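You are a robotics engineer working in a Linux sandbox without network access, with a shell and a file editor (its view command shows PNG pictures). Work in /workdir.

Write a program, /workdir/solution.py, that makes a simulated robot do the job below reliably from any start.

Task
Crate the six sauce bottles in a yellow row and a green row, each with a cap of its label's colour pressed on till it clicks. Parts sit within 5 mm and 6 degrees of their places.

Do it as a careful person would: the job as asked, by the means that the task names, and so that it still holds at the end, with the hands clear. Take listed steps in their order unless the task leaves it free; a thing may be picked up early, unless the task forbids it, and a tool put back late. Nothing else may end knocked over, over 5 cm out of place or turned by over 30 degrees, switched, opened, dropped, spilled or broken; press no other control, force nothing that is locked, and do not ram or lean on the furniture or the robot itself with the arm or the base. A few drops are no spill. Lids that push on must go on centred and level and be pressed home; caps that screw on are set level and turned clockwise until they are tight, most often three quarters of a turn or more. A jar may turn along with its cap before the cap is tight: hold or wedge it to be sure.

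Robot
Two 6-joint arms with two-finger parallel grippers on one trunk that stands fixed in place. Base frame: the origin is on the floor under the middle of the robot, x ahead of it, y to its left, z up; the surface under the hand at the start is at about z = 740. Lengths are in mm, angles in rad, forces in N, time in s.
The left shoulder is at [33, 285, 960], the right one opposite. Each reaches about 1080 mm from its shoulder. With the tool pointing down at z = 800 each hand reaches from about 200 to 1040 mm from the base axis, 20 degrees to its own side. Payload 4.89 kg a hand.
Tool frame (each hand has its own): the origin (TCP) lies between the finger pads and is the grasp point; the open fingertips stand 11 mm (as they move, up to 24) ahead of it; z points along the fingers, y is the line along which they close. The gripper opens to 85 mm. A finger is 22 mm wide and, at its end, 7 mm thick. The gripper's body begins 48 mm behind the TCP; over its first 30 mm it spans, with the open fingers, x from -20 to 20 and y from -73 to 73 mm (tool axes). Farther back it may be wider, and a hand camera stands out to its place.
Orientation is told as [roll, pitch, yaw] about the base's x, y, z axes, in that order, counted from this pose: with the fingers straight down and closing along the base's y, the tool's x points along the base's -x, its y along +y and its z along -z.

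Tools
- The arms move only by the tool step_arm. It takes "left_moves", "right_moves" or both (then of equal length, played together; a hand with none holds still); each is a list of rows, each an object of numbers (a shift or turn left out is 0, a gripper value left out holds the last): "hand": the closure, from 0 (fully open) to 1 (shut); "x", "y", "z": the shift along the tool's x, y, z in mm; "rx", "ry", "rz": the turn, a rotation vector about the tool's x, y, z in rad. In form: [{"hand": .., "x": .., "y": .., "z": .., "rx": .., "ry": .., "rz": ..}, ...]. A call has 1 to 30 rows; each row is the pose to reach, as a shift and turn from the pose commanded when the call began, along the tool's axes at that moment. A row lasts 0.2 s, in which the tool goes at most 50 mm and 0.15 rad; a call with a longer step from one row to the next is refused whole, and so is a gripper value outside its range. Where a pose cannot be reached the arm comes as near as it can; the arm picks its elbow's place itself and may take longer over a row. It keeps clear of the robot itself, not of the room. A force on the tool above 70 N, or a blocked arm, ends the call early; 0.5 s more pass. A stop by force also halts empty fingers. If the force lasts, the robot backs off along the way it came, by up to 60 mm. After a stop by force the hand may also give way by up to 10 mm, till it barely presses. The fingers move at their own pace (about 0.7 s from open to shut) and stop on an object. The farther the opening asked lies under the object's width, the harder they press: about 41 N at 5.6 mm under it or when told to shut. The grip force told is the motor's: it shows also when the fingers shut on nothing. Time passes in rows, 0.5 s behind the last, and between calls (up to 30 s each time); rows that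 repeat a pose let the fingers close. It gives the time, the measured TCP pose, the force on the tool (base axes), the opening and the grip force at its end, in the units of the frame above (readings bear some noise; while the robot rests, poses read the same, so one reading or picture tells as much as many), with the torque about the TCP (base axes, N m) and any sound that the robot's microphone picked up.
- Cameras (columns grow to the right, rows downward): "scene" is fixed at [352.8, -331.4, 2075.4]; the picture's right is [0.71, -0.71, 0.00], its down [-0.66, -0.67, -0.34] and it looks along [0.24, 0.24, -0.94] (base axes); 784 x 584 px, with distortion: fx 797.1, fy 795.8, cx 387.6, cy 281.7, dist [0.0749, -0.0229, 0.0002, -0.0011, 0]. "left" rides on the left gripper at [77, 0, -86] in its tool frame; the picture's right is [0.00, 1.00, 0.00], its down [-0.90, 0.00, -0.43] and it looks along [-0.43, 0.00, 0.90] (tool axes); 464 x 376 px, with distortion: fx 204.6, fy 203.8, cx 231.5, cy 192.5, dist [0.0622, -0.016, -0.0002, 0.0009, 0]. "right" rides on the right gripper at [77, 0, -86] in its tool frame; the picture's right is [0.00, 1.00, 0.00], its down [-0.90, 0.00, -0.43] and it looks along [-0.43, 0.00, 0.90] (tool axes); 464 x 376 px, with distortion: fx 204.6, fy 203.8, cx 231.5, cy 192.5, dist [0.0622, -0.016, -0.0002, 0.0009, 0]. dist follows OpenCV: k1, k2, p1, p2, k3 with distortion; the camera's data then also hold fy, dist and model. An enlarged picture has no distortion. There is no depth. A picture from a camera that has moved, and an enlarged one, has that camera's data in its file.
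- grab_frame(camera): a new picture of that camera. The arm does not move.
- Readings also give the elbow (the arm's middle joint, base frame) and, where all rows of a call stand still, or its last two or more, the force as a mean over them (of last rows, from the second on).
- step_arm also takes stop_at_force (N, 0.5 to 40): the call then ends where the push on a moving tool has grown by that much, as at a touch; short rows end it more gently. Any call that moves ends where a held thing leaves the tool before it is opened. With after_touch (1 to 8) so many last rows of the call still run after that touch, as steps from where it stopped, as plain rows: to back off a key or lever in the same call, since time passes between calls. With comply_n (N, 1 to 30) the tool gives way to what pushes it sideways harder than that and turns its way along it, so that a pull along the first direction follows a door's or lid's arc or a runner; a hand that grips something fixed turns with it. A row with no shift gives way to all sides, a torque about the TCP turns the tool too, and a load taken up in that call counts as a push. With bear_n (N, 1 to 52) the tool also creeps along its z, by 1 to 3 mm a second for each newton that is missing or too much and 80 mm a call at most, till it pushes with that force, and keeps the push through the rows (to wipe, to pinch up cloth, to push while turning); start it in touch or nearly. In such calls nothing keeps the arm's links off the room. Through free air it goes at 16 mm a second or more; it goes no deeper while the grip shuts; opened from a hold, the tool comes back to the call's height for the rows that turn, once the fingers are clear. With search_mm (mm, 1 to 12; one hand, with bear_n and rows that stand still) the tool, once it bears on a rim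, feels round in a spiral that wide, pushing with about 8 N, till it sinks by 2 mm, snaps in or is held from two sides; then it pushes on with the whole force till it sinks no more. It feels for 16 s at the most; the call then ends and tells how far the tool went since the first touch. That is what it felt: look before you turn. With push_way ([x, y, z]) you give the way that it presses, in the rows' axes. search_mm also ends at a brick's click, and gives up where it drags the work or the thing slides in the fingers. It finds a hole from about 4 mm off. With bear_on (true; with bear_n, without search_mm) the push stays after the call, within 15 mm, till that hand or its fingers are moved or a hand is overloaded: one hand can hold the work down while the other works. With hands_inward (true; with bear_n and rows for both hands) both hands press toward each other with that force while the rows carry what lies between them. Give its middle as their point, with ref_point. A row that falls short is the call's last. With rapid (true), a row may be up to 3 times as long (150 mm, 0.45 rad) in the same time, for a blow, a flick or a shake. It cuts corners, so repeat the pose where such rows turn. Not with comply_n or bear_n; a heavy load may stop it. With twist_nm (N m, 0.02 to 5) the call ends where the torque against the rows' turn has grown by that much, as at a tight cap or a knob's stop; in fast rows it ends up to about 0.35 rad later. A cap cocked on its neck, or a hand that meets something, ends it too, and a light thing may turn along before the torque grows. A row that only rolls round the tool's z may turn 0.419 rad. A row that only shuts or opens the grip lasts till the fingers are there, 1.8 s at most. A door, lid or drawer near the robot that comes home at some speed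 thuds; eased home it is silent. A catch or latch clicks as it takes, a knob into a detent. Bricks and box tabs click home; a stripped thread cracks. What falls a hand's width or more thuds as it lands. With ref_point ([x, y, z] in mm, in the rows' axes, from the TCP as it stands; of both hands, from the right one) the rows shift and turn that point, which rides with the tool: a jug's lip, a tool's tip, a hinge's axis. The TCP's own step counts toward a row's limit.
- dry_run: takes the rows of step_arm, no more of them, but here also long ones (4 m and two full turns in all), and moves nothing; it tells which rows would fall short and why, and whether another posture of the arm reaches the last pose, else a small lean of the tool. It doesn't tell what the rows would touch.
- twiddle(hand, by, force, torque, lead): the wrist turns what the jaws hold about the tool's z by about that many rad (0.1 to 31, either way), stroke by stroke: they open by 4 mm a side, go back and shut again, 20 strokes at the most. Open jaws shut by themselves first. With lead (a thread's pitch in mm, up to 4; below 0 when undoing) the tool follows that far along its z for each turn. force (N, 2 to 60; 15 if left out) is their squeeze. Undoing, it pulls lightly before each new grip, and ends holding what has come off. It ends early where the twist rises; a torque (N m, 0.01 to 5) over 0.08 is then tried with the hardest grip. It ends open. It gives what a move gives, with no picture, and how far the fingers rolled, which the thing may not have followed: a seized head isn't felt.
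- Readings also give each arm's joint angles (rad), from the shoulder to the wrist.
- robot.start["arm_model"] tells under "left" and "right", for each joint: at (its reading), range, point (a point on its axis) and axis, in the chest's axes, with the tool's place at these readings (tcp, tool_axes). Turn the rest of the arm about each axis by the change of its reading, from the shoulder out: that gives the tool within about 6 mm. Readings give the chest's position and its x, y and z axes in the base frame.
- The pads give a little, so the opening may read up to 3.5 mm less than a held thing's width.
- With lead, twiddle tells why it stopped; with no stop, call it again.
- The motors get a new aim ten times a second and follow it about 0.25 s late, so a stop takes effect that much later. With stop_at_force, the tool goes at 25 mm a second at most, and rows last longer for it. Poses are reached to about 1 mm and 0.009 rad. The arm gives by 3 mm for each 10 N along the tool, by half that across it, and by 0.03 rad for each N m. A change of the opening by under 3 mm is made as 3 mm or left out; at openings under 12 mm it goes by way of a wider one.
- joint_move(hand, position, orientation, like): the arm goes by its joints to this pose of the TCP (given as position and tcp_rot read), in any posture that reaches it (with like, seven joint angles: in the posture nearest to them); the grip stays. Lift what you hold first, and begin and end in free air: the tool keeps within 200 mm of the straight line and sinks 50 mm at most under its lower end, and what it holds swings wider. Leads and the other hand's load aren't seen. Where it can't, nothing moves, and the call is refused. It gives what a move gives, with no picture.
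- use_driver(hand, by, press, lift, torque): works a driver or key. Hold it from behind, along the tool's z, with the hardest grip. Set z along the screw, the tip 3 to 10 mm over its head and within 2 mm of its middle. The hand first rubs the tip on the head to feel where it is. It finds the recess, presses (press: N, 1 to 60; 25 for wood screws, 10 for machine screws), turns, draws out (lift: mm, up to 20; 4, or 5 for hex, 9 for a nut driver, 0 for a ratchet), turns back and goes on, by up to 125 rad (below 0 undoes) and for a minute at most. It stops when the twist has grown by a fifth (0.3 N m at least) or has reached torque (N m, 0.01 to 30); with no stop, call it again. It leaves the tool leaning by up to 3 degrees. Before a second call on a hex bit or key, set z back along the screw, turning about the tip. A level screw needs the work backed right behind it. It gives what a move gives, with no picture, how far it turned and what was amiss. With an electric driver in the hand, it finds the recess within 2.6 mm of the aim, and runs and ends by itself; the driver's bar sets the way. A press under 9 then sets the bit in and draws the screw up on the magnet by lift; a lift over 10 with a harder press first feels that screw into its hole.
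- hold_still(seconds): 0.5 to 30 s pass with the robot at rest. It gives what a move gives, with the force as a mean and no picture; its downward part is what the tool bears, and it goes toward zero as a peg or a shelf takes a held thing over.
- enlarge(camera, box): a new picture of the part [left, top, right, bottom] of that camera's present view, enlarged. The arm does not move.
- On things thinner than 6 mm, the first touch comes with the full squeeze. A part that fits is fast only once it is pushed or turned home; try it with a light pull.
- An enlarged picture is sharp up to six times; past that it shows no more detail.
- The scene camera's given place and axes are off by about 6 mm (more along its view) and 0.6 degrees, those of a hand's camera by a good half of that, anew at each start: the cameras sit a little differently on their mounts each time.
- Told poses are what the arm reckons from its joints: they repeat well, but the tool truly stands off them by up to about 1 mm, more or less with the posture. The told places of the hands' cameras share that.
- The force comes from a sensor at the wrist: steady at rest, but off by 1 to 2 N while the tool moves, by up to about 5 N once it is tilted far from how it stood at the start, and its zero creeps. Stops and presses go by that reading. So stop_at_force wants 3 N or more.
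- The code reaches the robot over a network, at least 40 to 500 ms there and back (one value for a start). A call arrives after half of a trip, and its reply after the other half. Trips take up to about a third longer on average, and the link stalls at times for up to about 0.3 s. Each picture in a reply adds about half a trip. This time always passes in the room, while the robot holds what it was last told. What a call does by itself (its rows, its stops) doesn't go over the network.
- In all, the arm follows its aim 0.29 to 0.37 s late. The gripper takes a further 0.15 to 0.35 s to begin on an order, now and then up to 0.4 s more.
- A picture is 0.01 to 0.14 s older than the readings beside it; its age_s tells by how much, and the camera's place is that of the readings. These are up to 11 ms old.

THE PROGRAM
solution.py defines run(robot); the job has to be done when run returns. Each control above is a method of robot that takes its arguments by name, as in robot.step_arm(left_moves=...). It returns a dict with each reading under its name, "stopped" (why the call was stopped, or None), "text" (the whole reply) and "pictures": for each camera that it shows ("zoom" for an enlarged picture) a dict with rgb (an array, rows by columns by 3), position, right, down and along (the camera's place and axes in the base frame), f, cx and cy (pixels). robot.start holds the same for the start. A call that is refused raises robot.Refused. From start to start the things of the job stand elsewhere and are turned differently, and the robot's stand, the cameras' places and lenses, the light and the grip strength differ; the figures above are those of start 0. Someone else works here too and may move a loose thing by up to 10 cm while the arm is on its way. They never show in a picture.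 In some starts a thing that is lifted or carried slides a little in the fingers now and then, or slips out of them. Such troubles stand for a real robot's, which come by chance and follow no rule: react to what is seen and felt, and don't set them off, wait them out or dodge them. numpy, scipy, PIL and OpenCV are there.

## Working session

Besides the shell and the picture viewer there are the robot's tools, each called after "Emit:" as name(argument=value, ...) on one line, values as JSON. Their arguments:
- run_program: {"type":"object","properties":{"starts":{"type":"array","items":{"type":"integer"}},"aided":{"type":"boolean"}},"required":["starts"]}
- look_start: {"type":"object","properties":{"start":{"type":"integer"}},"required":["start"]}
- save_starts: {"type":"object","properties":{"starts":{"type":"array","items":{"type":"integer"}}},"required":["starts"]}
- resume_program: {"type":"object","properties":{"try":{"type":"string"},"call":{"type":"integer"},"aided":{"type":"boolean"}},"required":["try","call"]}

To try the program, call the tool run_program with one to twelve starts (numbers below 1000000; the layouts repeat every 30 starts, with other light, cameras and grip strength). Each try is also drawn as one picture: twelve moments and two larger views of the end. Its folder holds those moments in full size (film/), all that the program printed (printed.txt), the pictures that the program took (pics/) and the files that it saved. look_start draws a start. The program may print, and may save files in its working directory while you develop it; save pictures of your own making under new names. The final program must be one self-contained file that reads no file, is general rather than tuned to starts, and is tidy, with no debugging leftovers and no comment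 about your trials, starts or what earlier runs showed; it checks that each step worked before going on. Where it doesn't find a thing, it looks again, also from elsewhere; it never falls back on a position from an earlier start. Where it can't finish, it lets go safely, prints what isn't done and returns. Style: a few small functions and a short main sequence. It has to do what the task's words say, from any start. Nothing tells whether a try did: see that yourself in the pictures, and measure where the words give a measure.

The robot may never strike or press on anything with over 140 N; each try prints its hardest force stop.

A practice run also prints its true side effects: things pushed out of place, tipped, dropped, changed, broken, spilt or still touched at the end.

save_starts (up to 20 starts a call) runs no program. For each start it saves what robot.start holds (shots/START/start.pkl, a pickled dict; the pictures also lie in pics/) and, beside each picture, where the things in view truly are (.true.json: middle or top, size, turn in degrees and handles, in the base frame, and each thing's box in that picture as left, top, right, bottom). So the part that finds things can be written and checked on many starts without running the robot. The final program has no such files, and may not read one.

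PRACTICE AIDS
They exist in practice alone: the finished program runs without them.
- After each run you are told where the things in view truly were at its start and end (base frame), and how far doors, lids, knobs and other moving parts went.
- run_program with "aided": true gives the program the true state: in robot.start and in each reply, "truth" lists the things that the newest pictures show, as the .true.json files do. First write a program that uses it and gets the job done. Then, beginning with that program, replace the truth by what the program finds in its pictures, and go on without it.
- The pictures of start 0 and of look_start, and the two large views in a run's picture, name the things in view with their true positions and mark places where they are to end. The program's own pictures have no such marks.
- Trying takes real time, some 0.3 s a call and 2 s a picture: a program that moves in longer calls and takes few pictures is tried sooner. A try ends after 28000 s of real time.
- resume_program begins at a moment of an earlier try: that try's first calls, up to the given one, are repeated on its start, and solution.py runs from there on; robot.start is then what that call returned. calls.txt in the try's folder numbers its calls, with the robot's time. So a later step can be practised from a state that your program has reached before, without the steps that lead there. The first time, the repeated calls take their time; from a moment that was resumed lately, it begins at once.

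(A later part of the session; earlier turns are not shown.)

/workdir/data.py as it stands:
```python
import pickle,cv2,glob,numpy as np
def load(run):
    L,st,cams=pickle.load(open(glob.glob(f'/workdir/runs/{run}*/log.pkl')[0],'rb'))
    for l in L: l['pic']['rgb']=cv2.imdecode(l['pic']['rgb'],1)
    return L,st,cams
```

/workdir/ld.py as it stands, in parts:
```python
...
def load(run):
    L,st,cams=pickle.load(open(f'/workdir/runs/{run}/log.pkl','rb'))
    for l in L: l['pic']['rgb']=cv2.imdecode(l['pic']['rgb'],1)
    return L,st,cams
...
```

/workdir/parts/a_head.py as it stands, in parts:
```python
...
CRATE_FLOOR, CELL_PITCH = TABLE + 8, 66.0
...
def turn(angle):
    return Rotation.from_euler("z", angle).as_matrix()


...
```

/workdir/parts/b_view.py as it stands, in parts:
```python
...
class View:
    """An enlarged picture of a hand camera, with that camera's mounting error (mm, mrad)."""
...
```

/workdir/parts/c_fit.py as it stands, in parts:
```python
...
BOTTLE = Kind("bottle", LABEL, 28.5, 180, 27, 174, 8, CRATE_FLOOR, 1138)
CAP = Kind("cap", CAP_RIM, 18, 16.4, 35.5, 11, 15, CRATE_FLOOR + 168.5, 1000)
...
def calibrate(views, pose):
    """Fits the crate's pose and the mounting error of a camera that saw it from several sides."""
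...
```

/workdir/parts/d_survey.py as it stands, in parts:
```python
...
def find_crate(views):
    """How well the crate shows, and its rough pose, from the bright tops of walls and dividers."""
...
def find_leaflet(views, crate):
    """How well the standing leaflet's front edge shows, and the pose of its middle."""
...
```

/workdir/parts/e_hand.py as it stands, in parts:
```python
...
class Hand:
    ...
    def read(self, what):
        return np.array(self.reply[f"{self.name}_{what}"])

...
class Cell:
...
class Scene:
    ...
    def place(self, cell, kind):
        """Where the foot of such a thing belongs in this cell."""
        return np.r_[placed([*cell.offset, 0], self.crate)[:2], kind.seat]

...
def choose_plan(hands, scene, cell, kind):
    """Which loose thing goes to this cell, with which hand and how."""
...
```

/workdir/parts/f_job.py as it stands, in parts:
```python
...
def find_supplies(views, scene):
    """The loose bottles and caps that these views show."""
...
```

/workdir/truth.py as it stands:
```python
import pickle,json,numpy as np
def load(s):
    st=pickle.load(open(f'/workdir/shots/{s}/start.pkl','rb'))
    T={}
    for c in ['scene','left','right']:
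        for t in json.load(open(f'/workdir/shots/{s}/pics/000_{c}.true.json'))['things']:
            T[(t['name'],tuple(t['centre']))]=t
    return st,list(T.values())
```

Emit:
run_program(starts=[100,101,102,103,104,105,106,107,108,109,110,111])

```text
start 100: the program ran to its end; ended at 535 s after 298 calls; force stops 0; side effects: none; picture: runs/018_start100/film.png
truly, at the start (base frame, mm): bottle crate middle [646.0, 66.0, 781.0], turned -170.0 degrees; yellow label sauce bottle middle [489.0, 293.0, 830.0], turned -38.0 degrees; yellow label sauce bottle middle [666.0, -361.0, 830.0], turned 11.0 degrees; yellow label sauce bottle middle [743.0, 206.0, 830.0], turned 77.0 degrees; green label sauce bottle middle [487.0, -324.0, 830.0], turned -91.0 degrees; green label sauce bottle middle [678.0, 382.0, 830.0], turned -70.0 degrees; green label sauce bottle middle [747.0, -207.0, 830.0], turned 103.0 degrees; yellow bottle cap middle [496.0, -115.0, 748.0], turned 58.0 degrees; yellow bottle cap middle [410.0, 116.0, 748.0], turned 77.0 degrees; yellow bottle cap middle [364.0, -96.0, 748.0], turned 125.0 degrees; green bottle cap middle [584.0, 273.0, 748.0], turned -53.0 degrees; green bottle cap middle [584.0, -118.0, 748.0], turned -124.0 degrees; green bottle cap middle [529.0, -187.0, 748.0], turned -73.0 degrees
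truly, at the end (base frame, mm): bottle crate middle [647.0, 66.0, 781.0], turned -170.0 degrees; yellow label sauce bottle middle [705.0, 110.0, 838.0], turned -62.0 degrees; yellow label sauce bottle middle [641.0, 98.0, 838.0], turned 62.0 degrees; yellow label sauce bottle middle [575.0, 87.0, 838.0], turned 62.0 degrees; green label sauce bottle middle [652.0, 33.0, 838.0], turned -66.0 degrees; green label sauce bottle middle [717.0, 45.0, 838.0], turned -96.0 degrees; green label sauce bottle middle [587.0, 22.0, 838.0], turned 125.0 degrees; yellow bottle cap middle [705.0, 110.0, 923.0], turned 77.0 degrees; yellow bottle cap middle [575.0, 87.0, 923.0], turned 85.0 degrees; yellow bottle cap middle [641.0, 98.0, 923.0], turned 135.0 degrees; green bottle cap middle [587.0, 22.0, 923.0], turned -15.0 degrees; green bottle cap middle [652.0, 33.0, 923.0], turned -116.0 degrees; green bottle cap middle [717.0, 45.0, 923.0], turned -64.0 degrees

start 101: the program ran to its end; ended at 515 s after 328 calls; force stops 0; side effects: none; picture: runs/018_start101/film.png
truly, at the start (base frame, mm): bottle crate middle [752.0, 9.0, 781.0], turned 12.0 degrees; yellow label sauce bottle middle [570.0, 414.0, 830.0], turned 51.0 degrees; yellow label sauce bottle middle [730.0, -139.0, 830.0], turned -174.0 degrees; yellow label sauce bottle middle [615.0, 302.0, 830.0], turned -171.0 degrees; green label sauce bottle middle [552.0, 24.0, 830.0], turned -88.0 degrees; green label sauce bottle middle [469.0, 296.0, 830.0], turned 19.0 degrees; green label sauce bottle middle [547.0, -88.0, 830.0], turned -42.0 degrees; yellow bottle cap middle [701.0, 399.0, 748.0], turned 140.0 degrees; yellow bottle cap middle [782.0, 198.0, 748.0], turned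 72.0 degrees; yellow bottle cap middle [865.0, -166.0, 748.0], turned -4.0 degrees; green bottle cap middle [798.0, 305.0, 748.0], turned -111.0 degrees; green bottle cap middle [714.0, 199.0, 748.0], turned -140.0 degrees; green bottle cap middle [566.0, 149.0, 748.0], turned 21.0 degrees
truly, at the end (base frame, mm): bottle crate middle [752.0, 9.0, 781.0], turned 12.0 degrees; yellow label sauce bottle middle [809.0, 56.0, 838.0], turned 11.0 degrees; yellow label sauce bottle middle [680.0, 27.0, 838.0], turned -146.0 degrees; yellow label sauce bottle middle [744.0, 42.0, 838.0], turned 172.0 degrees; green label sauce bottle middle [694.0, -37.0, 838.0], turned -100.0 degrees; green label sauce bottle middle [822.0, -10.0, 838.0], turned 6.0 degrees; green label sauce bottle middle [758.0, -24.0, 838.0], turned -48.0 degrees; yellow bottle cap middle [809.0, 56.0, 923.0], turned 115.0 degrees; yellow bottle cap middle [744.0, 42.0, 923.0], turned 54.0 degrees; yellow bottle cap middle [680.0, 27.0, 923.0], turned 30.0 degrees; green bottle cap middle [822.0, -10.0, 923.0], turned -132.0 degrees; green bottle cap middle [758.0, -24.0, 923.0], turned -153.0 degrees; green bottle cap middle [694.0, -37.0, 923.0], turned 28.0 degrees
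Setback with a yellow cap: it is not in the fingers.

start 102: the program ran to its end; ended at 524 s after 300 calls; force stops 0; side effects: none; picture: runs/018_start102/film.png
truly, at the start (base frame, mm): bottle crate middle [679.0, -2.0, 781.0], turned 90.0 degrees; yellow label sauce bottle middle [651.0, 414.0, 830.0], turned 174.0 degrees; yellow label sauce bottle middle [649.0, -265.0, 830.0], turned 130.0 degrees; yellow label sauce bottle middle [742.0, 324.0, 830.0], turned 97.0 degrees; green label sauce bottle middle [513.0, -206.0, 830.0], turned -18.0 degrees; green label sauce bottle middle [603.0, 256.0, 830.0], turned -126.0 degrees; green label sauce bottle middle [771.0, -281.0, 830.0], turned 2.0 degrees; yellow bottle cap middle [493.0, 163.0, 748.0], turned -25.0 degrees; yellow bottle cap middle [547.0, -62.0, 748.0], turned 85.0 degrees; yellow bottle cap middle [635.0, 178.0, 748.0], turned -174.0 degrees; green bottle cap middle [431.0, -117.0, 748.0], turned 43.0 degrees; green bottle cap middle [801.0, -98.0, 748.0], turned 8.0 degrees; green bottle cap middle [499.0, 95.0, 748.0], turned -23.0 degrees
truly, at the end (base frame, mm): bottle crate middle [679.0, -2.0, 781.0], turned 90.0 degrees; yellow label sauce bottle middle [645.0, -66.0, 838.0], turned 135.0 degrees; yellow label sauce bottle middle [644.0, 63.0, 838.0], turned 154.0 degrees; yellow label sauce bottle middle [646.0, 0.0, 838.0], turned 55.0 degrees; green label sauce bottle middle [711.0, 64.0, 838.0], turned 8.0 degrees; green label sauce bottle middle [713.0, -1.0, 838.0], turned -173.0 degrees; green label sauce bottle middle [712.0, -68.0, 838.0], turned 19.0 degrees; yellow bottle cap middle [645.0, -66.0, 923.0], turned -34.0 degrees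; yellow bottle cap middle [646.0, 0.0, 923.0], turned 114.0 degrees; yellow bottle cap middle [644.0, 63.0, 923.0], turned -168.0 degrees; green bottle cap middle [713.0, -1.0, 923.0], turned 52.0 degrees; green bottle cap middle [711.0, 64.0, 923.0], turned -99.0 degrees; green bottle cap middle [712.0, -68.0, 923.0], turned -38.0 degrees

start 103: the program ran to its end; ended at 494 s after 298 calls; force stops 0; side effects: none; picture: runs/018_start103/film.png
truly, at the start (base frame, mm): bottle crate middle [695.0, 35.0, 781.0], turned 3.0 degrees; yellow label sauce bottle middle [752.0, 167.0, 830.0], turned 127.0 degrees; yellow label sauce bottle middle [772.0, -307.0, 830.0], turned 91.0 degrees; yellow label sauce bottle middle [575.0, 221.0, 830.0], turned -124.0 degrees; green label sauce bottle middle [479.0, -106.0, 830.0], turned 63.0 degrees; green label sauce bottle middle [722.0, 436.0, 830.0], turned 139.0 degrees; green label sauce bottle middle [604.0, -118.0, 830.0], turned -42.0 degrees; yellow bottle cap middle [667.0, 216.0, 748.0], turned -173.0 degrees; yellow bottle cap middle [743.0, 278.0, 748.0], turned -10.0 degrees; yellow bottle cap middle [496.0, -3.0, 748.0], turned -10.0 degrees; green bottle cap middle [516.0, 420.0, 748.0], turned 121.0 degrees; green bottle cap middle [758.0, -97.0, 748.0], turned -40.0 degrees; green bottle cap middle [644.0, -252.0, 748.0], turned 47.0 degrees; leaflet middle [958.0, 105.0, 873.0], turned -91.0 degrees
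truly, at the end (base frame, mm): bottle crate middle [695.0, 35.0, 781.0], turned 3.0 degrees; yellow label sauce bottle middle [695.0, 69.0, 838.0], turned 103.0 degrees; yellow label sauce bottle middle [629.0, 66.0, 838.0], turned 119.0 degrees; yellow label sauce bottle middle [760.0, 72.0, 838.0], turned -159.0 degrees; green label sauce bottle middle [631.0, -1.0, 838.0], turned 63.0 degrees; green label sauce bottle middle [763.0, 6.0, 838.0], turned 106.0 degrees; green label sauce bottle middle [696.0, 2.0, 838.0], turned -39.0 degrees; yellow bottle cap middle [695.0, 69.0, 923.0], turned 161.0 degrees; yellow bottle cap middle [760.0, 72.0, 923.0], turned -40.0 degrees; yellow bottle cap middle [629.0, 66.0, 923.0], turned -12.0 degrees; green bottle cap middle [763.0, 6.0, 923.0], turned 91.0 degrees; green bottle cap middle [631.0, -1.0, 923.0], turned -73.0 degrees; green bottle cap middle [696.0, 2.0, 923.0], turned 64.0 degrees

start 104: the program ran to its end; ended at 477 s after 301 calls; force stops 0; side effects: none; picture: runs/018_start104/film.png
truly, at the start (base frame, mm): bottle crate middle [615.0, 62.0, 781.0], turned 99.0 degrees; yellow label sauce bottle middle [374.0, 100.0, 830.0], turned 121.0 degrees; yellow label sauce bottle middle [691.0, -152.0, 830.0], turned 27.0 degrees; yellow label sauce bottle middle [414.0, 321.0, 830.0], turned -70.0 degrees; green label sauce bottle middle [680.0, -256.0, 830.0], turned 53.0 degrees; green label sauce bottle middle [460.0, 187.0, 830.0], turned 5.0 degrees; green label sauce bottle middle [763.0, 80.0, 830.0], turned 72.0 degrees; yellow bottle cap middle [548.0, 232.0, 748.0], turned -161.0 degrees; yellow bottle cap middle [757.0, 177.0, 748.0], turned 9.0 degrees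; yellow bottle cap middle [561.0, -269.0, 748.0], turned -78.0 degrees; green bottle cap middle [557.0, 381.0, 748.0], turned -22.0 degrees; green bottle cap middle [609.0, 285.0, 748.0], turned -79.0 degrees; green bottle cap middle [480.0, -6.0, 748.0], turned -12.0 degrees
truly, at the end (base frame, mm): bottle crate middle [615.0, 62.0, 781.0], turned 99.0 degrees; yellow label sauce bottle middle [582.0, 58.0, 838.0], turned 131.0 degrees; yellow label sauce bottle middle [573.0, 121.0, 838.0], turned 51.0 degrees; yellow label sauce bottle middle [593.0, -7.0, 838.0], turned -74.0 degrees; green label sauce bottle middle [657.0, 1.0, 838.0], turned 74.0 degrees; green label sauce bottle middle [649.0, 68.0, 838.0], turned -10.0 degrees; green label sauce bottle middle [638.0, 132.0, 838.0], turned 56.0 degrees; yellow bottle cap middle [573.0, 121.0, 923.0], turned -141.0 degrees; yellow bottle cap middle [582.0, 58.0, 923.0], turned -11.0 degrees; yellow bottle cap middle [593.0, -7.0, 923.0], turned -43.0 degrees; green bottle cap middle [657.0, 1.0, 923.0], turned -65.0 degrees; green bottle cap middle [649.0, 68.0, 923.0], turned -111.0 degrees; green bottle cap middle [638.0, 132.0, 923.0], turned 3.0 degrees

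start 105: the program ran to its end; ended at 487 s after 296 calls; force stops 0; side effects: none; picture: runs/018_start105/film.png
truly, at the start (base frame, mm): bottle crate middle [605.0, 93.0, 781.0], turned 155.0 degrees; yellow label sauce bottle middle [582.0, 428.0, 830.0], turned 43.0 degrees; yellow label sauce bottle middle [652.0, -149.0, 830.0], turned 14.0 degrees; yellow label sauce bottle middle [719.0, 270.0, 830.0], turned -170.0 degrees; green label sauce bottle middle [439.0, -125.0, 830.0], turned -49.0 degrees; green label sauce bottle middle [781.0, 392.0, 830.0], turned -158.0 degrees; green label sauce bottle middle [536.0, -138.0, 830.0], turned 66.0 degrees; yellow bottle cap middle [611.0, 304.0, 748.0], turned 155.0 degrees; yellow bottle cap middle [683.0, -302.0, 748.0], turned 103.0 degrees; green bottle cap middle [658.0, -68.0, 748.0], turned -76.0 degrees; green bottle cap middle [418.0, 79.0, 748.0], turned 102.0 degrees; leaflet middle [879.0, 102.0, 873.0], turned -94.0 degrees
truly, at the end (base frame, mm): bottle crate middle [605.0, 93.0, 781.0], turned 155.0 degrees; yellow label sauce bottle middle [651.0, 36.0, 838.0], turned -36.0 degrees; yellow label sauce bottle middle [531.0, 92.0, 838.0], turned 6.0 degrees; yellow label sauce bottle middle [592.0, 65.0, 838.0], turned 134.0 degrees; green label sauce bottle middle [560.0, 152.0, 838.0], turned -83.0 degrees; green label sauce bottle middle [679.0, 94.0, 838.0], turned 176.0 degrees; green label sauce bottle middle [618.0, 123.0, 838.0], turned 50.0 degrees; yellow bottle cap middle [531.0, 92.0, 923.0], turned 102.0 degrees; yellow bottle cap middle [592.0, 65.0, 923.0], turned -125.0 degrees; yellow bottle cap middle [651.0, 36.0, 923.0], turned 115.0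 degrees; green bottle cap middle [679.0, 94.0, 923.0], turned -52.0 degrees; green bottle cap middle [560.0, 152.0, 923.0], turned 24.0 degrees

start 106: the program ran to its end; ended at 529 s after 296 calls; force stops 0; side effects: none; picture: runs/018_start106/film.png
truly, at the start (base frame, mm): bottle crate middle [634.0, 6.0, 781.0], turned 102.0 degrees; yellow label sauce bottle middle [463.0, 259.0, 830.0], turned 72.0 degrees; yellow label sauce bottle middle [507.0, -322.0, 830.0], turned -100.0 degrees; yellow label sauce bottle middle [694.0, 226.0, 830.0], turned -158.0 degrees; green label sauce bottle middle [376.0, -110.0, 830.0], turned 83.0 degrees; green label sauce bottle middle [546.0, 351.0, 830.0], turned 178.0 degrees; green label sauce bottle middle [657.0, -277.0, 830.0], turned 165.0 degrees; yellow bottle cap middle [406.0, 110.0, 748.0], turned -84.0 degrees; yellow bottle cap middle [595.0, -166.0, 748.0], turned 173.0 degrees; yellow bottle cap middle [771.0, 10.0, 748.0], turned 131.0 degrees; green bottle cap middle [508.0, -201.0, 748.0], turned -100.0 degrees; green bottle cap middle [504.0, -114.0, 748.0], turned -104.0 degrees; green bottle cap middle [567.0, -219.0, 748.0], turned -89.0 degrees; leaflet middle [909.0, 0.0, 873.0], turned -90.0 degrees
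truly, at the end (base frame, mm): bottle crate middle [634.0, 6.0, 781.0], turned 102.0 degrees; yellow label sauce bottle middle [602.0, 0.0, 838.0], turned 60.0 degrees; yellow label sauce bottle middle [614.0, -65.0, 838.0], turned -76.0 degrees; yellow label sauce bottle middle [588.0, 66.0, 838.0], turned -175.0 degrees; green label sauce bottle middle [653.0, 77.0, 838.0], turned 108.0 degrees; green label sauce bottle middle [679.0, -51.0, 838.0], turned 150.0 degrees; green label sauce bottle middle [667.0, 12.0, 838.0], turned -143.0 degrees; yellow bottle cap middle [614.0, -65.0, 923.0], turned -84.0 degrees; yellow bottle cap middle [602.0, 0.0, 923.0], turned 170.0 degrees; yellow bottle cap middle [588.0, 66.0, 923.0], turned -129.0 degrees; green bottle cap middle [679.0, -51.0, 923.0], turned -50.0 degrees; green bottle cap middle [667.0, 12.0, 923.0], turned -73.0 degrees; green bottle cap middle [653.0, 77.0, 923.0], turned -116.0 degrees

start 107: the program ran to its end; ended at 595 s after 298 calls; force stops 0; side effects: none; picture: runs/018_start107/film.png
truly, at the start (base frame, mm): bottle crate middle [675.0, -4.0, 781.0], turned -87.0 degrees; yellow label sauce bottle middle [800.0, 60.0, 830.0], turned -93.0 degrees; yellow label sauce bottle middle [580.0, -173.0, 830.0], turned 79.0 degrees; yellow label sauce bottle middle [834.0, 346.0, 830.0], turned 110.0 degrees; green label sauce bottle middle [481.0, -31.0, 830.0], turned 162.0 degrees; green label sauce bottle middle [625.0, 392.0, 830.0], turned -125.0 degrees; green label sauce bottle middle [819.0, -265.0, 830.0], turned -93.0 degrees; yellow bottle cap middle [700.0, 221.0, 748.0], turned -5.0 degrees; yellow bottle cap middle [471.0, -129.0, 748.0],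 turned 63.0 degrees; yellow bottle cap middle [478.0, 92.0, 748.0], turned 102.0 degrees; green bottle cap middle [575.0, 315.0, 748.0], turned 167.0 degrees; green bottle cap middle [479.0, 191.0, 748.0], turned -45.0 degrees; green bottle cap middle [541.0, 156.0, 748.0], turned 175.0 degrees
truly, at the end (base frame, mm): bottle crate middle [675.0, -4.0, 781.0], turned -87.0 degrees; yellow label sauce bottle middle [638.0, 61.0, 838.0], turned -114.0 degrees; yellow label sauce bottle middle [642.0, -6.0, 838.0], turned 104.0 degrees; yellow label sauce bottle middle [646.0, -70.0, 838.0], turned 91.0 degrees; green label sauce bottle middle [704.0, 65.0, 838.0], turned 150.0 degrees; green label sauce bottle middle [712.0, -67.0, 838.0], turned -159.0 degrees; green label sauce bottle middle [708.0, -2.0, 838.0], turned -41.0 degrees; yellow bottle cap middle [646.0, -70.0, 923.0], turned -27.0 degrees; yellow bottle cap middle [642.0, -6.0, 923.0], turned 78.0 degrees; yellow bottle cap middle [638.0, 61.0, 923.0], turned 94.0 degrees; green bottle cap middle [712.0, -67.0, 923.0], turned 127.0 degrees; green bottle cap middle [708.0, -2.0, 923.0], turned -64.0 degrees; green bottle cap middle [704.0, 65.0, 923.0], turned 160.0 degrees

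start 108: the program ran to its end; ended at 637 s after 329 calls; force stops 0; side effects: none; picture: runs/018_start108/film.png
truly, at the start (base frame, mm): bottle crate middle [663.0, -54.0, 781.0], turned -174.0 degrees; yellow label sauce bottle middle [598.0, 302.0, 830.0], turned -142.0 degrees; yellow label sauce bottle middle [770.0, -266.0, 830.0], turned -79.0 degrees; yellow label sauce bottle middle [432.0, 355.0, 830.0], turned -174.0 degrees; green label sauce bottle middle [653.0, -376.0, 830.0], turned 45.0 degrees; green label sauce bottle middle [827.0, 355.0, 830.0], turned 138.0 degrees; green label sauce bottle middle [585.0, -201.0, 830.0], turned 9.0 degrees; yellow bottle cap middle [396.0, -84.0, 748.0], turned -28.0 degrees; yellow bottle cap middle [763.0, 201.0, 748.0], turned -89.0 degrees; yellow bottle cap middle [462.0, 179.0, 748.0], turned 97.0 degrees; green bottle cap middle [685.0, 132.0, 748.0], turned -175.0 degrees; green bottle cap middle [396.0, -152.0, 748.0], turned -145.0 degrees; green bottle cap middle [647.0, -271.0, 748.0], turned -85.0 degrees; leaflet middle [913.0, 81.0, 873.0], turned -91.0 degrees
truly, at the end (base frame, mm): bottle crate middle [663.0, -54.0, 781.0], turned -174.0 degrees; yellow label sauce bottle middle [660.0, -20.0, 838.0], turned -165.0 degrees; yellow label sauce bottle middle [594.0, -28.0, 838.0], turned -41.0 degrees; yellow label sauce bottle middle [724.0, -13.0, 838.0], turned 147.0 degrees; green label sauce bottle middle [732.0, -79.0, 838.0], turned 71.0 degrees; green label sauce bottle middle [666.0, -86.0, 838.0], turned 117.0 degrees; green label sauce bottle middle [600.0, -95.0, 838.0], turned 18.0 degrees; yellow bottle cap middle [594.0, -28.0, 923.0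], turned -22.0 degrees; yellow bottle cap middle [724.0, -13.0, 923.0], turned -105.0 degrees; yellow bottle cap middle [660.0, -20.0, 923.0], turned 92.0 degrees; green bottle cap middle [600.0, -95.0, 923.0], turned -179.0 degrees; green bottle cap middle [666.0, -86.0, 923.0], turned -169.0 degrees; green bottle cap middle [732.0, -79.0, 923.0], turned -73.0 degrees
Setback with a yellow bottle: it is not in the fingers.

start 109: the program ran to its end; ended at 573 s after 360 calls; force stops 0; side effects: none; picture: runs/018_start109/film.png
truly, at the start (base frame, mm): bottle crate middle [636.0, 31.0, 781.0], turned -89.0 degrees; yellow label sauce bottle middle [642.0, 299.0, 830.0], turned 171.0 degrees; yellow label sauce bottle middle [587.0, -255.0, 830.0], turned -16.0 degrees; yellow label sauce bottle middle [798.0, 195.0, 830.0], turned 93.0 degrees; green label sauce bottle middle [564.0, -154.0, 830.0], turned -109.0 degrees; green label sauce bottle middle [855.0, 405.0, 830.0], turned -171.0 degrees; green label sauce bottle middle [702.0, -176.0, 830.0], turned -40.0 degrees; yellow bottle cap middle [380.0, 106.0, 748.0], turned -13.0 degrees; yellow bottle cap middle [439.0, 207.0, 748.0], turned 77.0 degrees; yellow bottle cap middle [456.0, -137.0, 748.0], turned -81.0 degrees; green bottle cap middle [720.0, 329.0, 748.0], turned 18.0 degrees; green bottle cap middle [430.0, 287.0, 748.0], turned -74.0 degrees; green bottle cap middle [522.0, -11.0, 748.0], turned 115.0 degrees
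truly, at the end (base frame, mm): bottle crate middle [636.0, 31.0, 781.0], turned -89.0 degrees; yellow label sauce bottle middle [603.0, 30.0, 838.0], turned 132.0 degrees; yellow label sauce bottle middle [605.0, -35.0, 838.0], turned 1.0 degrees; yellow label sauce bottle middle [602.0, 97.0, 838.0], turned 64.0 degrees; green label sauce bottle middle [667.0, 98.0, 838.0], turned -81.0 degrees; green label sauce bottle middle [670.0, -33.0, 838.0], turned 153.0 degrees; green label sauce bottle middle [670.0, 31.0, 838.0], turned -9.0 degrees; yellow bottle cap middle [602.0, 97.0, 923.0], turned -15.0 degrees; yellow bottle cap middle [605.0, -35.0, 923.0], turned 67.0 degrees; yellow bottle cap middle [603.0, 30.0, 923.0], turned -77.0 degrees; green bottle cap middle [667.0, 98.0, 923.0], turned 88.0 degrees; green bottle cap middle [670.0, -33.0, 923.0], turned -106.0 degrees; green bottle cap middle [670.0, 31.0, 923.0], turned 78.0 degrees
Setback with a green cap: it has the other colour.
Setback with a green cap: it has moved.

start 110: the program ran to its end; ended at 512 s after 328 calls; force stops 0; side effects: none; picture: runs/018_start110/film.png
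truly, at the start (base frame, mm): bottle crate middle [717.0, 23.0, 781.0], turned -86.0 degrees; yellow label sauce bottle middle [520.0, 311.0, 830.0], turned -114.0 degrees; yellow label sauce bottle middle [656.0, -352.0, 830.0], turned 60.0 degrees; yellow label sauce bottle middle [759.0, 206.0, 830.0], turned 94.0 degrees; green label sauce bottle middle [650.0, -217.0, 830.0], turned -39.0 degrees; green label sauce bottle middle [655.0, 316.0, 830.0], turned 41.0 degrees; green label sauce bottle middle [748.0, -228.0, 830.0], turned -105.0 degrees; yellow bottle cap middle [503.0, -46.0, 748.0], turned -152.0 degrees; yellow bottle cap middle [568.0, -91.0, 748.0], turned -83.0 degrees; yellow bottle cap middle [837.0, 43.0, 748.0], turned 52.0 degrees; green bottle cap middle [847.0, -121.0, 748.0], turned 137.0 degrees; green bottle cap middle [657.0, 201.0, 748.0], turned 72.0 degrees; green bottle cap middle [833.0, -197.0, 748.0], turned -66.0 degrees
truly, at the end (base frame, mm): bottle crate middle [717.0, 23.0, 781.0], turned -86.0 degrees; yellow label sauce bottle middle [684.0, 22.0, 838.0], turned -149.0 degrees; yellow label sauce bottle middle [689.0, -44.0, 838.0], turned 83.0 degrees; yellow label sauce bottle middle [677.0, 86.0, 838.0], turned 67.0 degrees; green label sauce bottle middle [746.0, 91.0, 838.0], turned 8.0 degrees; green label sauce bottle middle [750.0, 26.0, 838.0], turned -10.0 degrees; green label sauce bottle middle [754.0, -39.0, 838.0], turned -92.0 degrees; yellow bottle cap middle [684.0, 22.0, 923.0], turned -134.0 degrees; yellow bottle cap middle [689.0, -44.0, 923.0], turned -70.0 degrees; yellow bottle cap middle [837.0, 43.0, 748.0], turned 52.0 degrees; green bottle cap middle [750.0, 26.0, 923.0], turned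 -165.0 degrees; green bottle cap middle [746.0, 91.0, 923.0], turned 82.0 degrees; green bottle cap middle [754.0, -39.0, 923.0], turned -23.0 degrees
Setback with a yellow cap: it has moved.
Not done: a cell of the yellow row has no cap.

start 111: the program ran to its end; ended at 517 s after 331 calls; force stops 0; side effects: none; picture: runs/018_start111/film.png
truly, at the start (base frame, mm): bottle crate middle [648.0, 64.0, 781.0], turned -98.0 degrees; yellow label sauce bottle middle [490.0, 352.0, 830.0], turned -114.0 degrees; yellow label sauce bottle middle [648.0, -215.0, 830.0], turned 90.0 degrees; yellow label sauce bottle middle [429.0, 226.0, 830.0], turned 16.0 degrees; green label sauce bottle middle [468.0, -96.0, 830.0], turned -49.0 degrees; green label sauce bottle middle [630.0, 356.0, 830.0], turned 126.0 degrees; green label sauce bottle middle [751.0, -181.0, 830.0], turned 121.0 degrees; yellow bottle cap middle [581.0, 259.0, 748.0], turned -129.0 degrees; yellow bottle cap middle [490.0, 17.0, 748.0], turned -24.0 degrees; yellow bottle cap middle [779.0, -64.0, 748.0], turned 44.0 degrees; green bottle cap middle [607.0, -122.0, 748.0], turned 144.0 degrees; green bottle cap middle [709.0, 281.0, 748.0], turned 155.0 degrees; green bottle cap middle [512.0, 213.0, 748.0], turned 1.0 degrees; leaflet middle [924.0, 108.0, 873.0], turned -91.0 degrees
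truly, at the end (base frame, mm): bottle crate middle [648.0, 64.0, 781.0], turned -98.0 degrees; yellow label sauce bottle middle [623.0, 134.0, 838.0], turned -132.0 degrees; yellow label sauce bottle middle [615.0, 69.0, 838.0], turned 115.0 degrees; yellow label sauce bottle middle [606.0, 5.0, 838.0], turned -9.0 degrees; green label sauce bottle middle [672.0, -7.0, 838.0], turned -37.0 degrees; green label sauce bottle middle [690.0, 125.0, 838.0], turned 108.0 degrees; green label sauce bottle middle [682.0, 59.0, 838.0], turned 155.0 degrees; yellow bottle cap middle [606.0, 5.0, 923.0], turned 11.0 degrees; yellow bottle cap middle [615.0, 69.0, 923.0], turned -29.0 degrees; yellow bottle cap middle [623.0, 134.0, 923.0], turned 64.0 degrees; green bottle cap middle [682.0, 59.0, 923.0], turned 124.0 degrees; green bottle cap middle [690.0, 125.0, 923.0], turned 112.0 degrees; green bottle cap middle [672.0, -7.0, 923.0], turned 81.0 degrees
Setback with a yellow cap: it has moved.
```

```bash
cd /workdir; ls runs/018_start110 runs/018_start110/pics | head -40; cat runs/018_start110/printed.txt; tail -70 runs/018_start110/calls.txt | cut -c1-220
```

```text
runs/018_start110:
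calls.txt
film
film.png
pics
printed.txt
solution.py

runs/018_start110/pics:
000_left.json
000_left.png
000_right.json
000_right.png
000_scene.json
000_scene.png
002_zoom.json
002_zoom.png
003_zoom.json
003_zoom.png
004_zoom.json
004_zoom.png
005_zoom.json
005_zoom.png
008_zoom.json
008_zoom.png
009_zoom.json
009_zoom.png
010_zoom.json
010_zoom.png
011_zoom.json
011_zoom.png
013_zoom.json
013_zoom.png
014_zoom.json
014_zoom.png
015_zoom.json
015_zoom.png
016_zoom.json
016_zoom.png
019_zoom.json
Setback with a yellow cap: it has moved.
Not done: a cell of the yellow row has no cap.
259 425.4 s step_arm
260 427.4 s step_arm
261 431.5 s step_arm
262 434.9 s step_arm
263 435.0 s enlarge
264 435.3 s enlarge
265 435.5 s enlarge
266 435.8 s enlarge
267 438.2 s step_arm
268 438.4 s enlarge
269 438.6 s enlarge
270 438.9 s enlarge
271 439.1 s enlarge
272 441.7 s step_arm
273 441.9 s enlarge
274 442.1 s enlarge
275 442.3 s enlarge
276 442.6 s enlarge
277 445.0 s step_arm
278 445.2 s enlarge
279 445.4 s enlarge
280 445.7 s enlarge
281 445.9 s enlarge
282 451.3 s step_arm
283 454.9 s step_arm
284 455.8 s step_arm
285 456.0 s enlarge
286 458.3 s step_arm
287 458.4 s enlarge
288 461.1 s step_arm
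289 463.1 s step_arm
290 464.3 s step_arm
291 466.7 s step_arm
292 468.5 s step_arm
293 469.5 s step_arm
294 469.6 s enlarge
295 470.9 s step_arm
296 473.7 s step_arm
297 475.1 s step_arm
298 476.2 s step_arm
299 476.4 s enlarge
300 478.2 s step_arm
301 479.2 s step_arm
302 481.9 s step_arm
303 484.1 s step_arm
304 485.4 s step_arm
305 485.6 s enlarge
306 490.6 s step_arm
307 493.9 s step_arm
308 494.1 s enlarge
309 494.3 s enlarge
310 494.6 s enlarge
311 494.8 s enlarge
312 497.3 s step_arm
313 497.4 s enlarge
314 497.6 s enlarge
315 497.9 s enlarge
316 498.1 s enlarge
317 500.8 s step_arm
318 500.9 s enlarge
319 501.1 s enlarge
320 501.4 s enlarge
321 501.6 s enlarge
322 504.1 s step_arm
323 504.2 s enlarge
324 504.5 s enlarge
325 504.7 s enlarge
326 505.0 s enlarge
327 510.3 s step_arm
328 512.1 s step_arm
```

View /workdir/runs/018_start110/film.png

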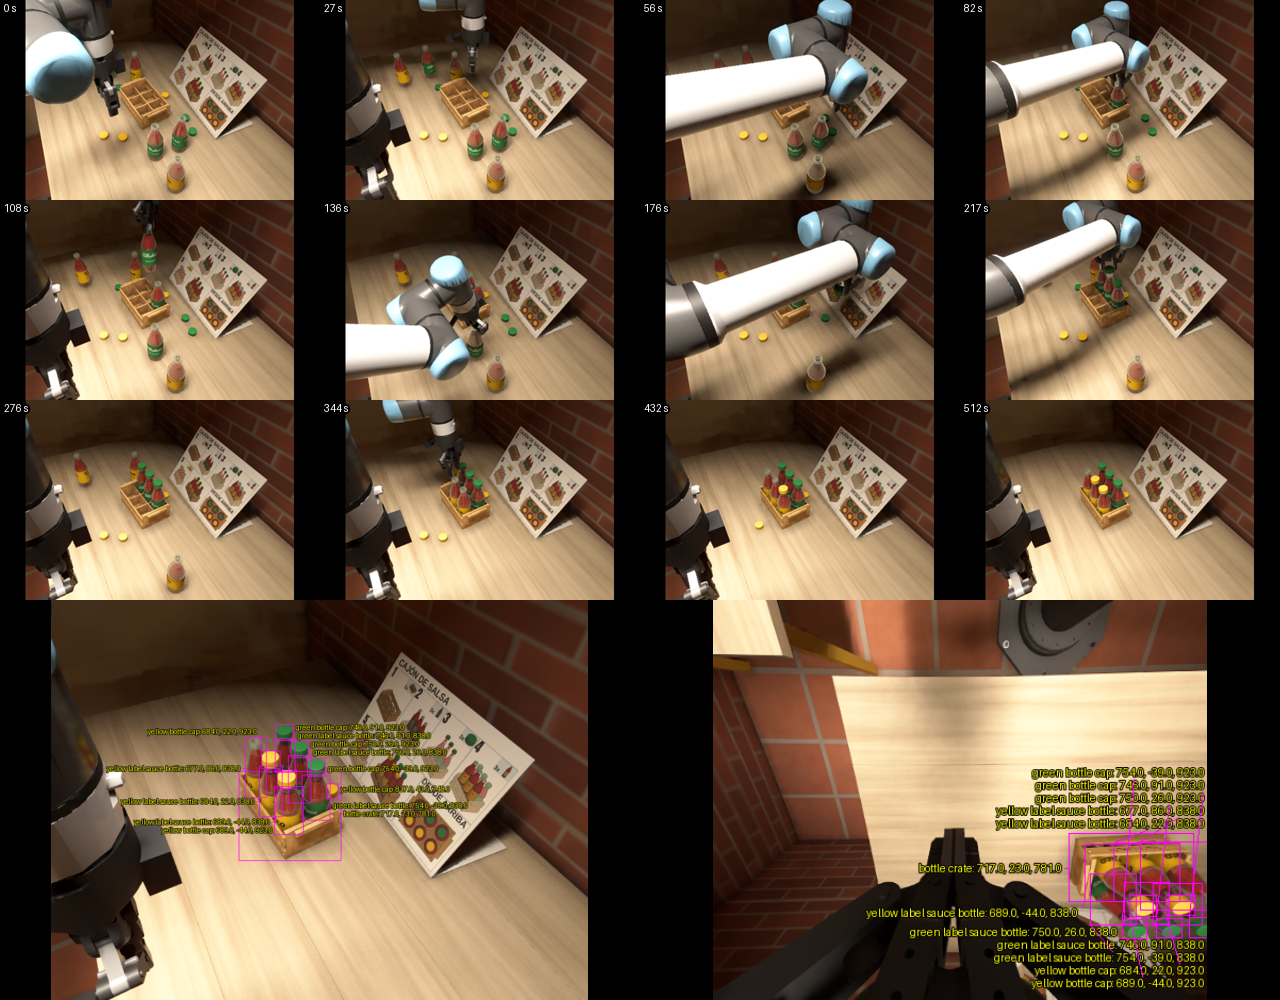

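View /workdir/runs/018_start105/film.png

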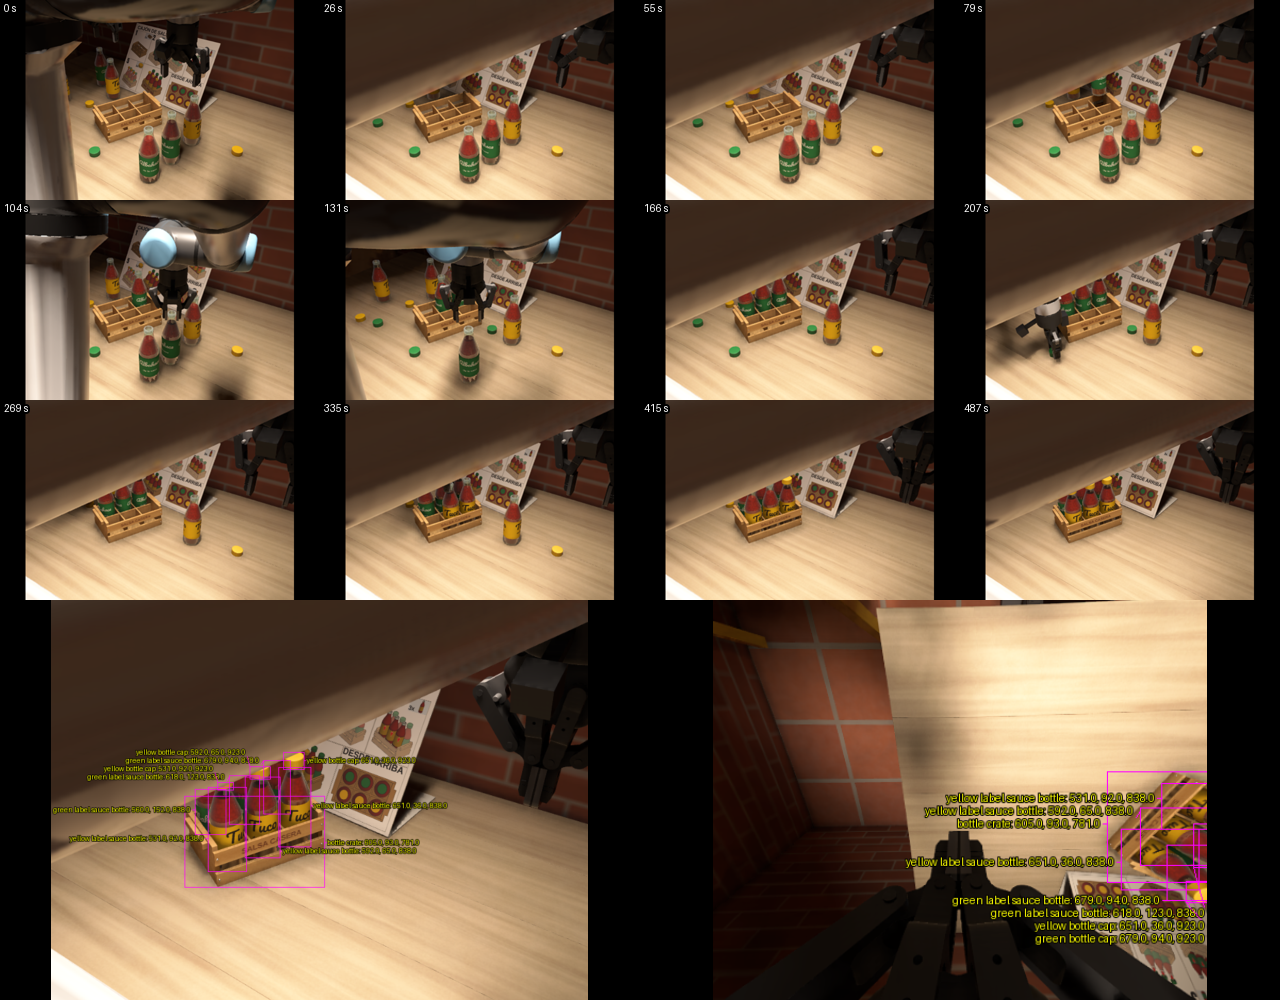

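```bash
cd /workdir; cat ev_plan.py; cat mont.py; cat ld.py; ls runs/018_start105/pics | grep png | tail -40 | tr '\n' ' '; cat runs/018_start110/pics/308_zoom.json; grep -n "PLAN\|find_leaflet" runs/010_start20/printed.txt | cut -c1-200
```

```text
exec(open('ld.py').read())
import truth,types
for s in range(30):
    st,T=truth.load(s); robot=types.SimpleNamespace(start=st); hands=[Hand(robot,'left'),Hand(robot,'right')]; sc=Scene()
    for t in T:
        if 'crate' in t['name']: sc.crate=np.r_[t['centre'][:2],np.radians(t['yaw'])]
        elif 'leaf' in t['name']: a=np.radians(t['yaw']+90); sc.leaflet=np.r_[t['centre'][:2]-96.5*np.array([np.cos(a),np.sin(a)]),a]
        else: sc.loose.append(Thing(CAP if 'cap' in t['name'] else BOTTLE,t['name'].split()[0],np.array(t['centre'][:2])))
    back = 1 if turn(sc.crate[2])[0, 1] > 0 else -1
    for colour, side in (("green", back), ("yellow", -back)):
        cells = [Cell(colour, (CELL_PITCH * u, CELL_PITCH * side / 2)) for u in (-1, 0, 1)]
        sc.cells += sorted(cells, key=lambda cell: -sc.place(cell, BOTTLE)[0])
    out=[];n=len(sc.loose);t0=time.time()
    for colour in('green','yellow'):
        for kind in(BOTTLE,CAP):
            for cell in sc.cells:
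                if cell.colour!=colour: continue
                try: p=choose_plan(hands,sc,cell,kind) or {}[0]
                except KeyError: out.append('XX' if any(t.kind is kind and t.colour==colour for t in sc.loose) else '--'); cell.holds.append(kind); continue
                sc.loose.remove(p.thing); oth=sc.loose+[Thing(BOTTLE,'',sc.place(c,BOTTLE)[:2]) for c in sc.cells if c.holds]
                A=orientation(p.pick_yaw,p.lean); P=grip_position(kind,np.r_[p.thing.xy,TABLE],A)
                room=(sc.gaps(P+HAND_BALLS[:,:3]@A.T,oth)-HAND_BALLS[:,3]).min(); cell.holds.append(kind)
                out.append('%s%d/%d'%(p.hand.name[0],min(room,99),round(np.degrees(p.lean))))
    print(s,n,' '.join(out))
import sys
from PIL import Image
def mont(files,out,cols=3,scale=1):
    ims=[Image.open(f).convert('RGB') if isinstance(f,str) else Image.fromarray(f) for f in files]
    if scale!=1: ims=[i.resize((int(i.width*scale),int(i.height*scale)),Image.LANCZOS) for i in ims]
    w=max(i.width for i in ims);h=max(i.height for i in ims)
    m=Image.new('RGB',(w*cols,h*(-(-len(ims)//cols))))
    for k,i in enumerate(ims): m.paste(i,((k%cols)*w,(k//cols)*h))
    m.save(out)
if __name__=='__main__': mont(sys.argv[4:],sys.argv[1],int(sys.argv[2]),float(sys.argv[3]))
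import sys,time,glob,pickle,os
from data import *
from mont import mont
np.set_printoptions(suppress=True,linewidth=170)
for p in sorted(glob.glob('parts/[a-f]_*.py')): exec(open(p).read())
def runs(args): return [d[5:] for a in args for d in sorted(glob.glob(f'runs/{a}*')) if os.path.exists(d+'/log.pkl')]
def load(run):
    L,st,cams=pickle.load(open(f'/workdir/runs/{run}/log.pkl','rb'))
    for l in L: l['pic']['rgb']=cv2.imdecode(l['pic']['rgb'],1)
    return L,st,cams
def draw(view,ends,k=1.0,col=(0,80,255)):
    im=cv2.resize(view.picture['rgb'],None,fx=k,fy=k,interpolation=cv2.INTER_CUBIC)
    for p in (ends.mean(1)+.5)*k-.5:
        if np.abs(p).max()<3000: cv2.circle(im,tuple(int(v) for v in np.round(p*16)),16,col,-1,cv2.LINE_AA,4)
    return im
def target(l,kind=None):
    t=l['thing']; kind=kind or t['kind']; p=l['pose'][0]
    return min([o for o in l['truth'] if ('cap' if kind=='cap' else 'sauce') in o['name']],key=lambda o:np.linalg.norm(p-[*o['centre'][:2],o['foot_top_z'][1]]),default=None)
def gray(a,k): return np.repeat(np.clip(128+a*k,0,255).astype(np.uint8)[...,None],3,2)
151_zoom.png 153_zoom.png 161_zoom.png 167_zoom.png 173_zoom.png 177_zoom.png 179_zoom.png 187_zoom.png 192_zoom.png 199_zoom.png 202_zoom.png 204_zoom.png 211_zoom.png 213_zoom.png 219_zoom.png 223_zoom.png 225_zoom.png 232_zoom.png 234_zoom.png 240_zoom.png 245_zoom.png 247_zoom.png 254_zoom.png 256_zoom.png 262_zoom.png 266_zoom.png 268_zoom.png 276_zoom.png 281_zoom.png 287_zoom.png 292_zoom.png 294_zoom.png 301_zoom.png 307_zoom.png 313_zoom.png 316_zoom.png 318_zoom.png 326_zoom.png 331_zoom.png 337_zoom.png {"position": [601.5, 310.6, 1245.5], "right": [-0.0034, 1.0, 0.0023], "down": [0.8159, 0.0015, 0.5782], "along": [0.5782, 0.0038, -0.8159], "f": 365.4, "cx": 394.9, "cy": 331.0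, "age_s": 0.043}14:   find_leaflet 0.49 [912.   -60.    -0.05] [([717.0, 23.0, 781.0], -86.0)]
16:   choose_plan PLAN green bottle [ 748. -228.] -> [754.9 -40.2 748. ] right merit 42 lean 0.00 yaws 0.27 0.50
36:   choose_plan PLAN green bottle [654. 316.] -> [750.   25.6 748. ] left merit 42 lean 0.00 yaws -0.17 -0.78
57:   choose_plan PLAN green bottle [ 650. -218.] -> [745.2  91.5 748. ] right merit 37 lean 0.21 yaws 0.33 1.16
78:   choose_plan PLAN green cap [ 838. -200.] -> [754.9 -40.2 916.5] right merit 40 lean 0.00 yaws 0.28 1.02
105:   choose_plan PLAN green cap [ 848. -122.] -> [750.   25.6 916.5] right merit 39 lean 0.00 yaws 0.10 1.10
132:   choose_plan PLAN green cap [656. 200.] -> [745.2  91.5 916.5] left merit 39 lean 0.07 yaws -0.88 -0.71
160:   choose_plan PLAN yellow bottle [ 656. -350.] -> [689.1 -45.  748. ] right merit 44 lean 0.00 yaws 0.12 0.54
181:   choose_plan PLAN yellow bottle [518. 310.] -> [684.2  20.8 748. ] left merit 36 lean 0.14 yaws -0.24 -0.83
202:   choose_plan PLAN yellow bottle [758. 206.] -> [679.4  86.6 748. ] left merit 37 lean 0.14 yaws -0.30 -0.76
222:   choose_plan PLAN yellow cap [570. -92.] -> [689.1 -45.  916.5] right merit 38 lean 0.00 yaws 0.57 0.80
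250:   choose_plan PLAN yellow cap [502. -46.] -> [684.2  20.8 916.5] right merit 39 lean 0.00 yaws 0.70 0.88
277:   choose_plan PLAN yellow cap [838.  42.] -> [679.4  86.6 916.5] left merit 19 lean 0.00 yaws -2.55 -0.76
```

```bash
cd /workdir; cat > replay.py <<'EOF'
exec(open('ld.py').read())
import json,types,truth
from PIL import Image
def zooms(run):
    out=[]
    for f in sorted(glob.glob(f'runs/{run}/pics/*_zoom.png')):
        j=json.load(open(f[:-3]+'json')); p={k:(np.array(v) if isinstance(v,list) else v) for k,v in j.items()}
        p['rgb']=np.array(Image.open(f).convert('RGB')); p['file']=f; out.append(p)
    return out
def explored(run):
    Z=zooms(run); err=[np.zeros(6),np.zeros(6)]; sc=Scene()
    views=[View(p,err[(i//2)%2]) for i,p in enumerate(Z[:16])]
    sc.crate=find_crate(views)[1]; poses=[]
    for h in (0,1):
        s,v=calibrate([View(p,err[h]) for p in Z[16+4*h:20+4*h]],sc.crate); err[h][:]=v[3:]; poses.append(v[:3])
    sc.crate=np.mean(poses,0); s,sc.leaflet=find_leaflet(views,sc.crate)
    back = 1 if turn(sc.crate[2])[0, 1] > 0 else -1
    for colour, side in (("green", back), ("yellow", -back)):
        cells = [Cell(colour, (CELL_PITCH * u, CELL_PITCH * side / 2)) for u in (-1, 0, 1)]
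        sc.cells += sorted(cells, key=lambda cell: -sc.place(cell, BOTTLE)[0])
    sc.loose=find_supplies(views,sc)
    return Z,err,sc
def show(things): return [(t.colour and t.colour[0]+t.kind.name[0],*t.xy.round().tolist()) for t in things]
EOF
cat > t.py <<'EOF'
exec(open('replay.py').read())
Z,err,sc=explored('018_start110'); print(sc.crate,sc.leaflet,show(sc.loose))
st,T=truth.load(20); print([t for t in T if 'leaf' in t['name']])
hands=[Hand(types.SimpleNamespace(start=st),n) for n in('left','right')]
for c in sc.cells: c.holds=[BOTTLE,CAP]
sc.cells[-1].holds=[BOTTLE]
for k,p in enumerate(Z): 
    if int(p['file'].split('/')[-1][:3])>255: print(k,p['file'][-12:],end='; ')
v=[View(p,err[(i//2)%2]) for i,p in enumerate(Z[-16:])]
sc.loose=find_supplies(v,sc); print(show(sc.loose))
print(choose_plan(hands,sc,sc.cells[-1],CAP))
EOF
python t.py; python mont.py v/m.png 4 0.5 $(ls runs/018_start105/pics/*_zoom.png | tail -8) 
```

```text
[716.8571068   23.49242364  -1.49899683] [912.         -60.          -0.05235988] [('gb', 655.0, 318.0), ('yb', 653.0, -350.0), ('yb', 757.0, 206.0), ('gb', 649.0, -216.0), ('gb', 747.0, -228.0), ('yb', 519.0, 312.0), ('gc', 657.0, 200.0), ('yc', 569.0, -90.0), ('gc', 847.0, -122.0), ('yc', 837.0, 42.0), ('yc', 503.0, -46.0), ('gc', 837.0, -198.0)]
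[]
67 257_zoom.png; 68 262_zoom.png; 69 267_zoom.png; 70 270_zoom.png; 71 277_zoom.png; 72 282_zoom.png; 73 289_zoom.png; 74 292_zoom.png; 75 294_zoom.png; 76 296_zoom.png; 77 303_zoom.png; 78 304_zoom.png; 79 305_zoom.png; 80 306_zoom.png; 81 308_zoom.png; 82 309_zoom.png; 83 310_zoom.png; 84 311_zoom.png; 85 313_zoom.png; 86 314_zoom.png; 87 315_zoom.png; 88 316_zoom.png; 89 318_zoom.png; 90 319_zoom.png; 91 320_zoom.png; 92 321_zoom.png; 93 326_zoom.png; 94 328_zoom.png; 95 335_zoom.png; 96 340_zoom.png; 97 347_zoom.png; 98 350_zoom.png; 99 351_zoom.png; 100 352_zoom.png; 101 353_zoom.png; 102 355_zoom.png; 103 356_zoom.png; 104 357_zoom.png; 105 358_zoom.png; 106 360_zoom.png; 107 361_zoom.png; 108 362_zoom.png; 109 363_zoom.png; 110 365_zoom.png; 111 366_zoom.png; 112 368_zoom.png; 113 369_zoom.png; [('yc', 841.0, 42.0)]
None
```

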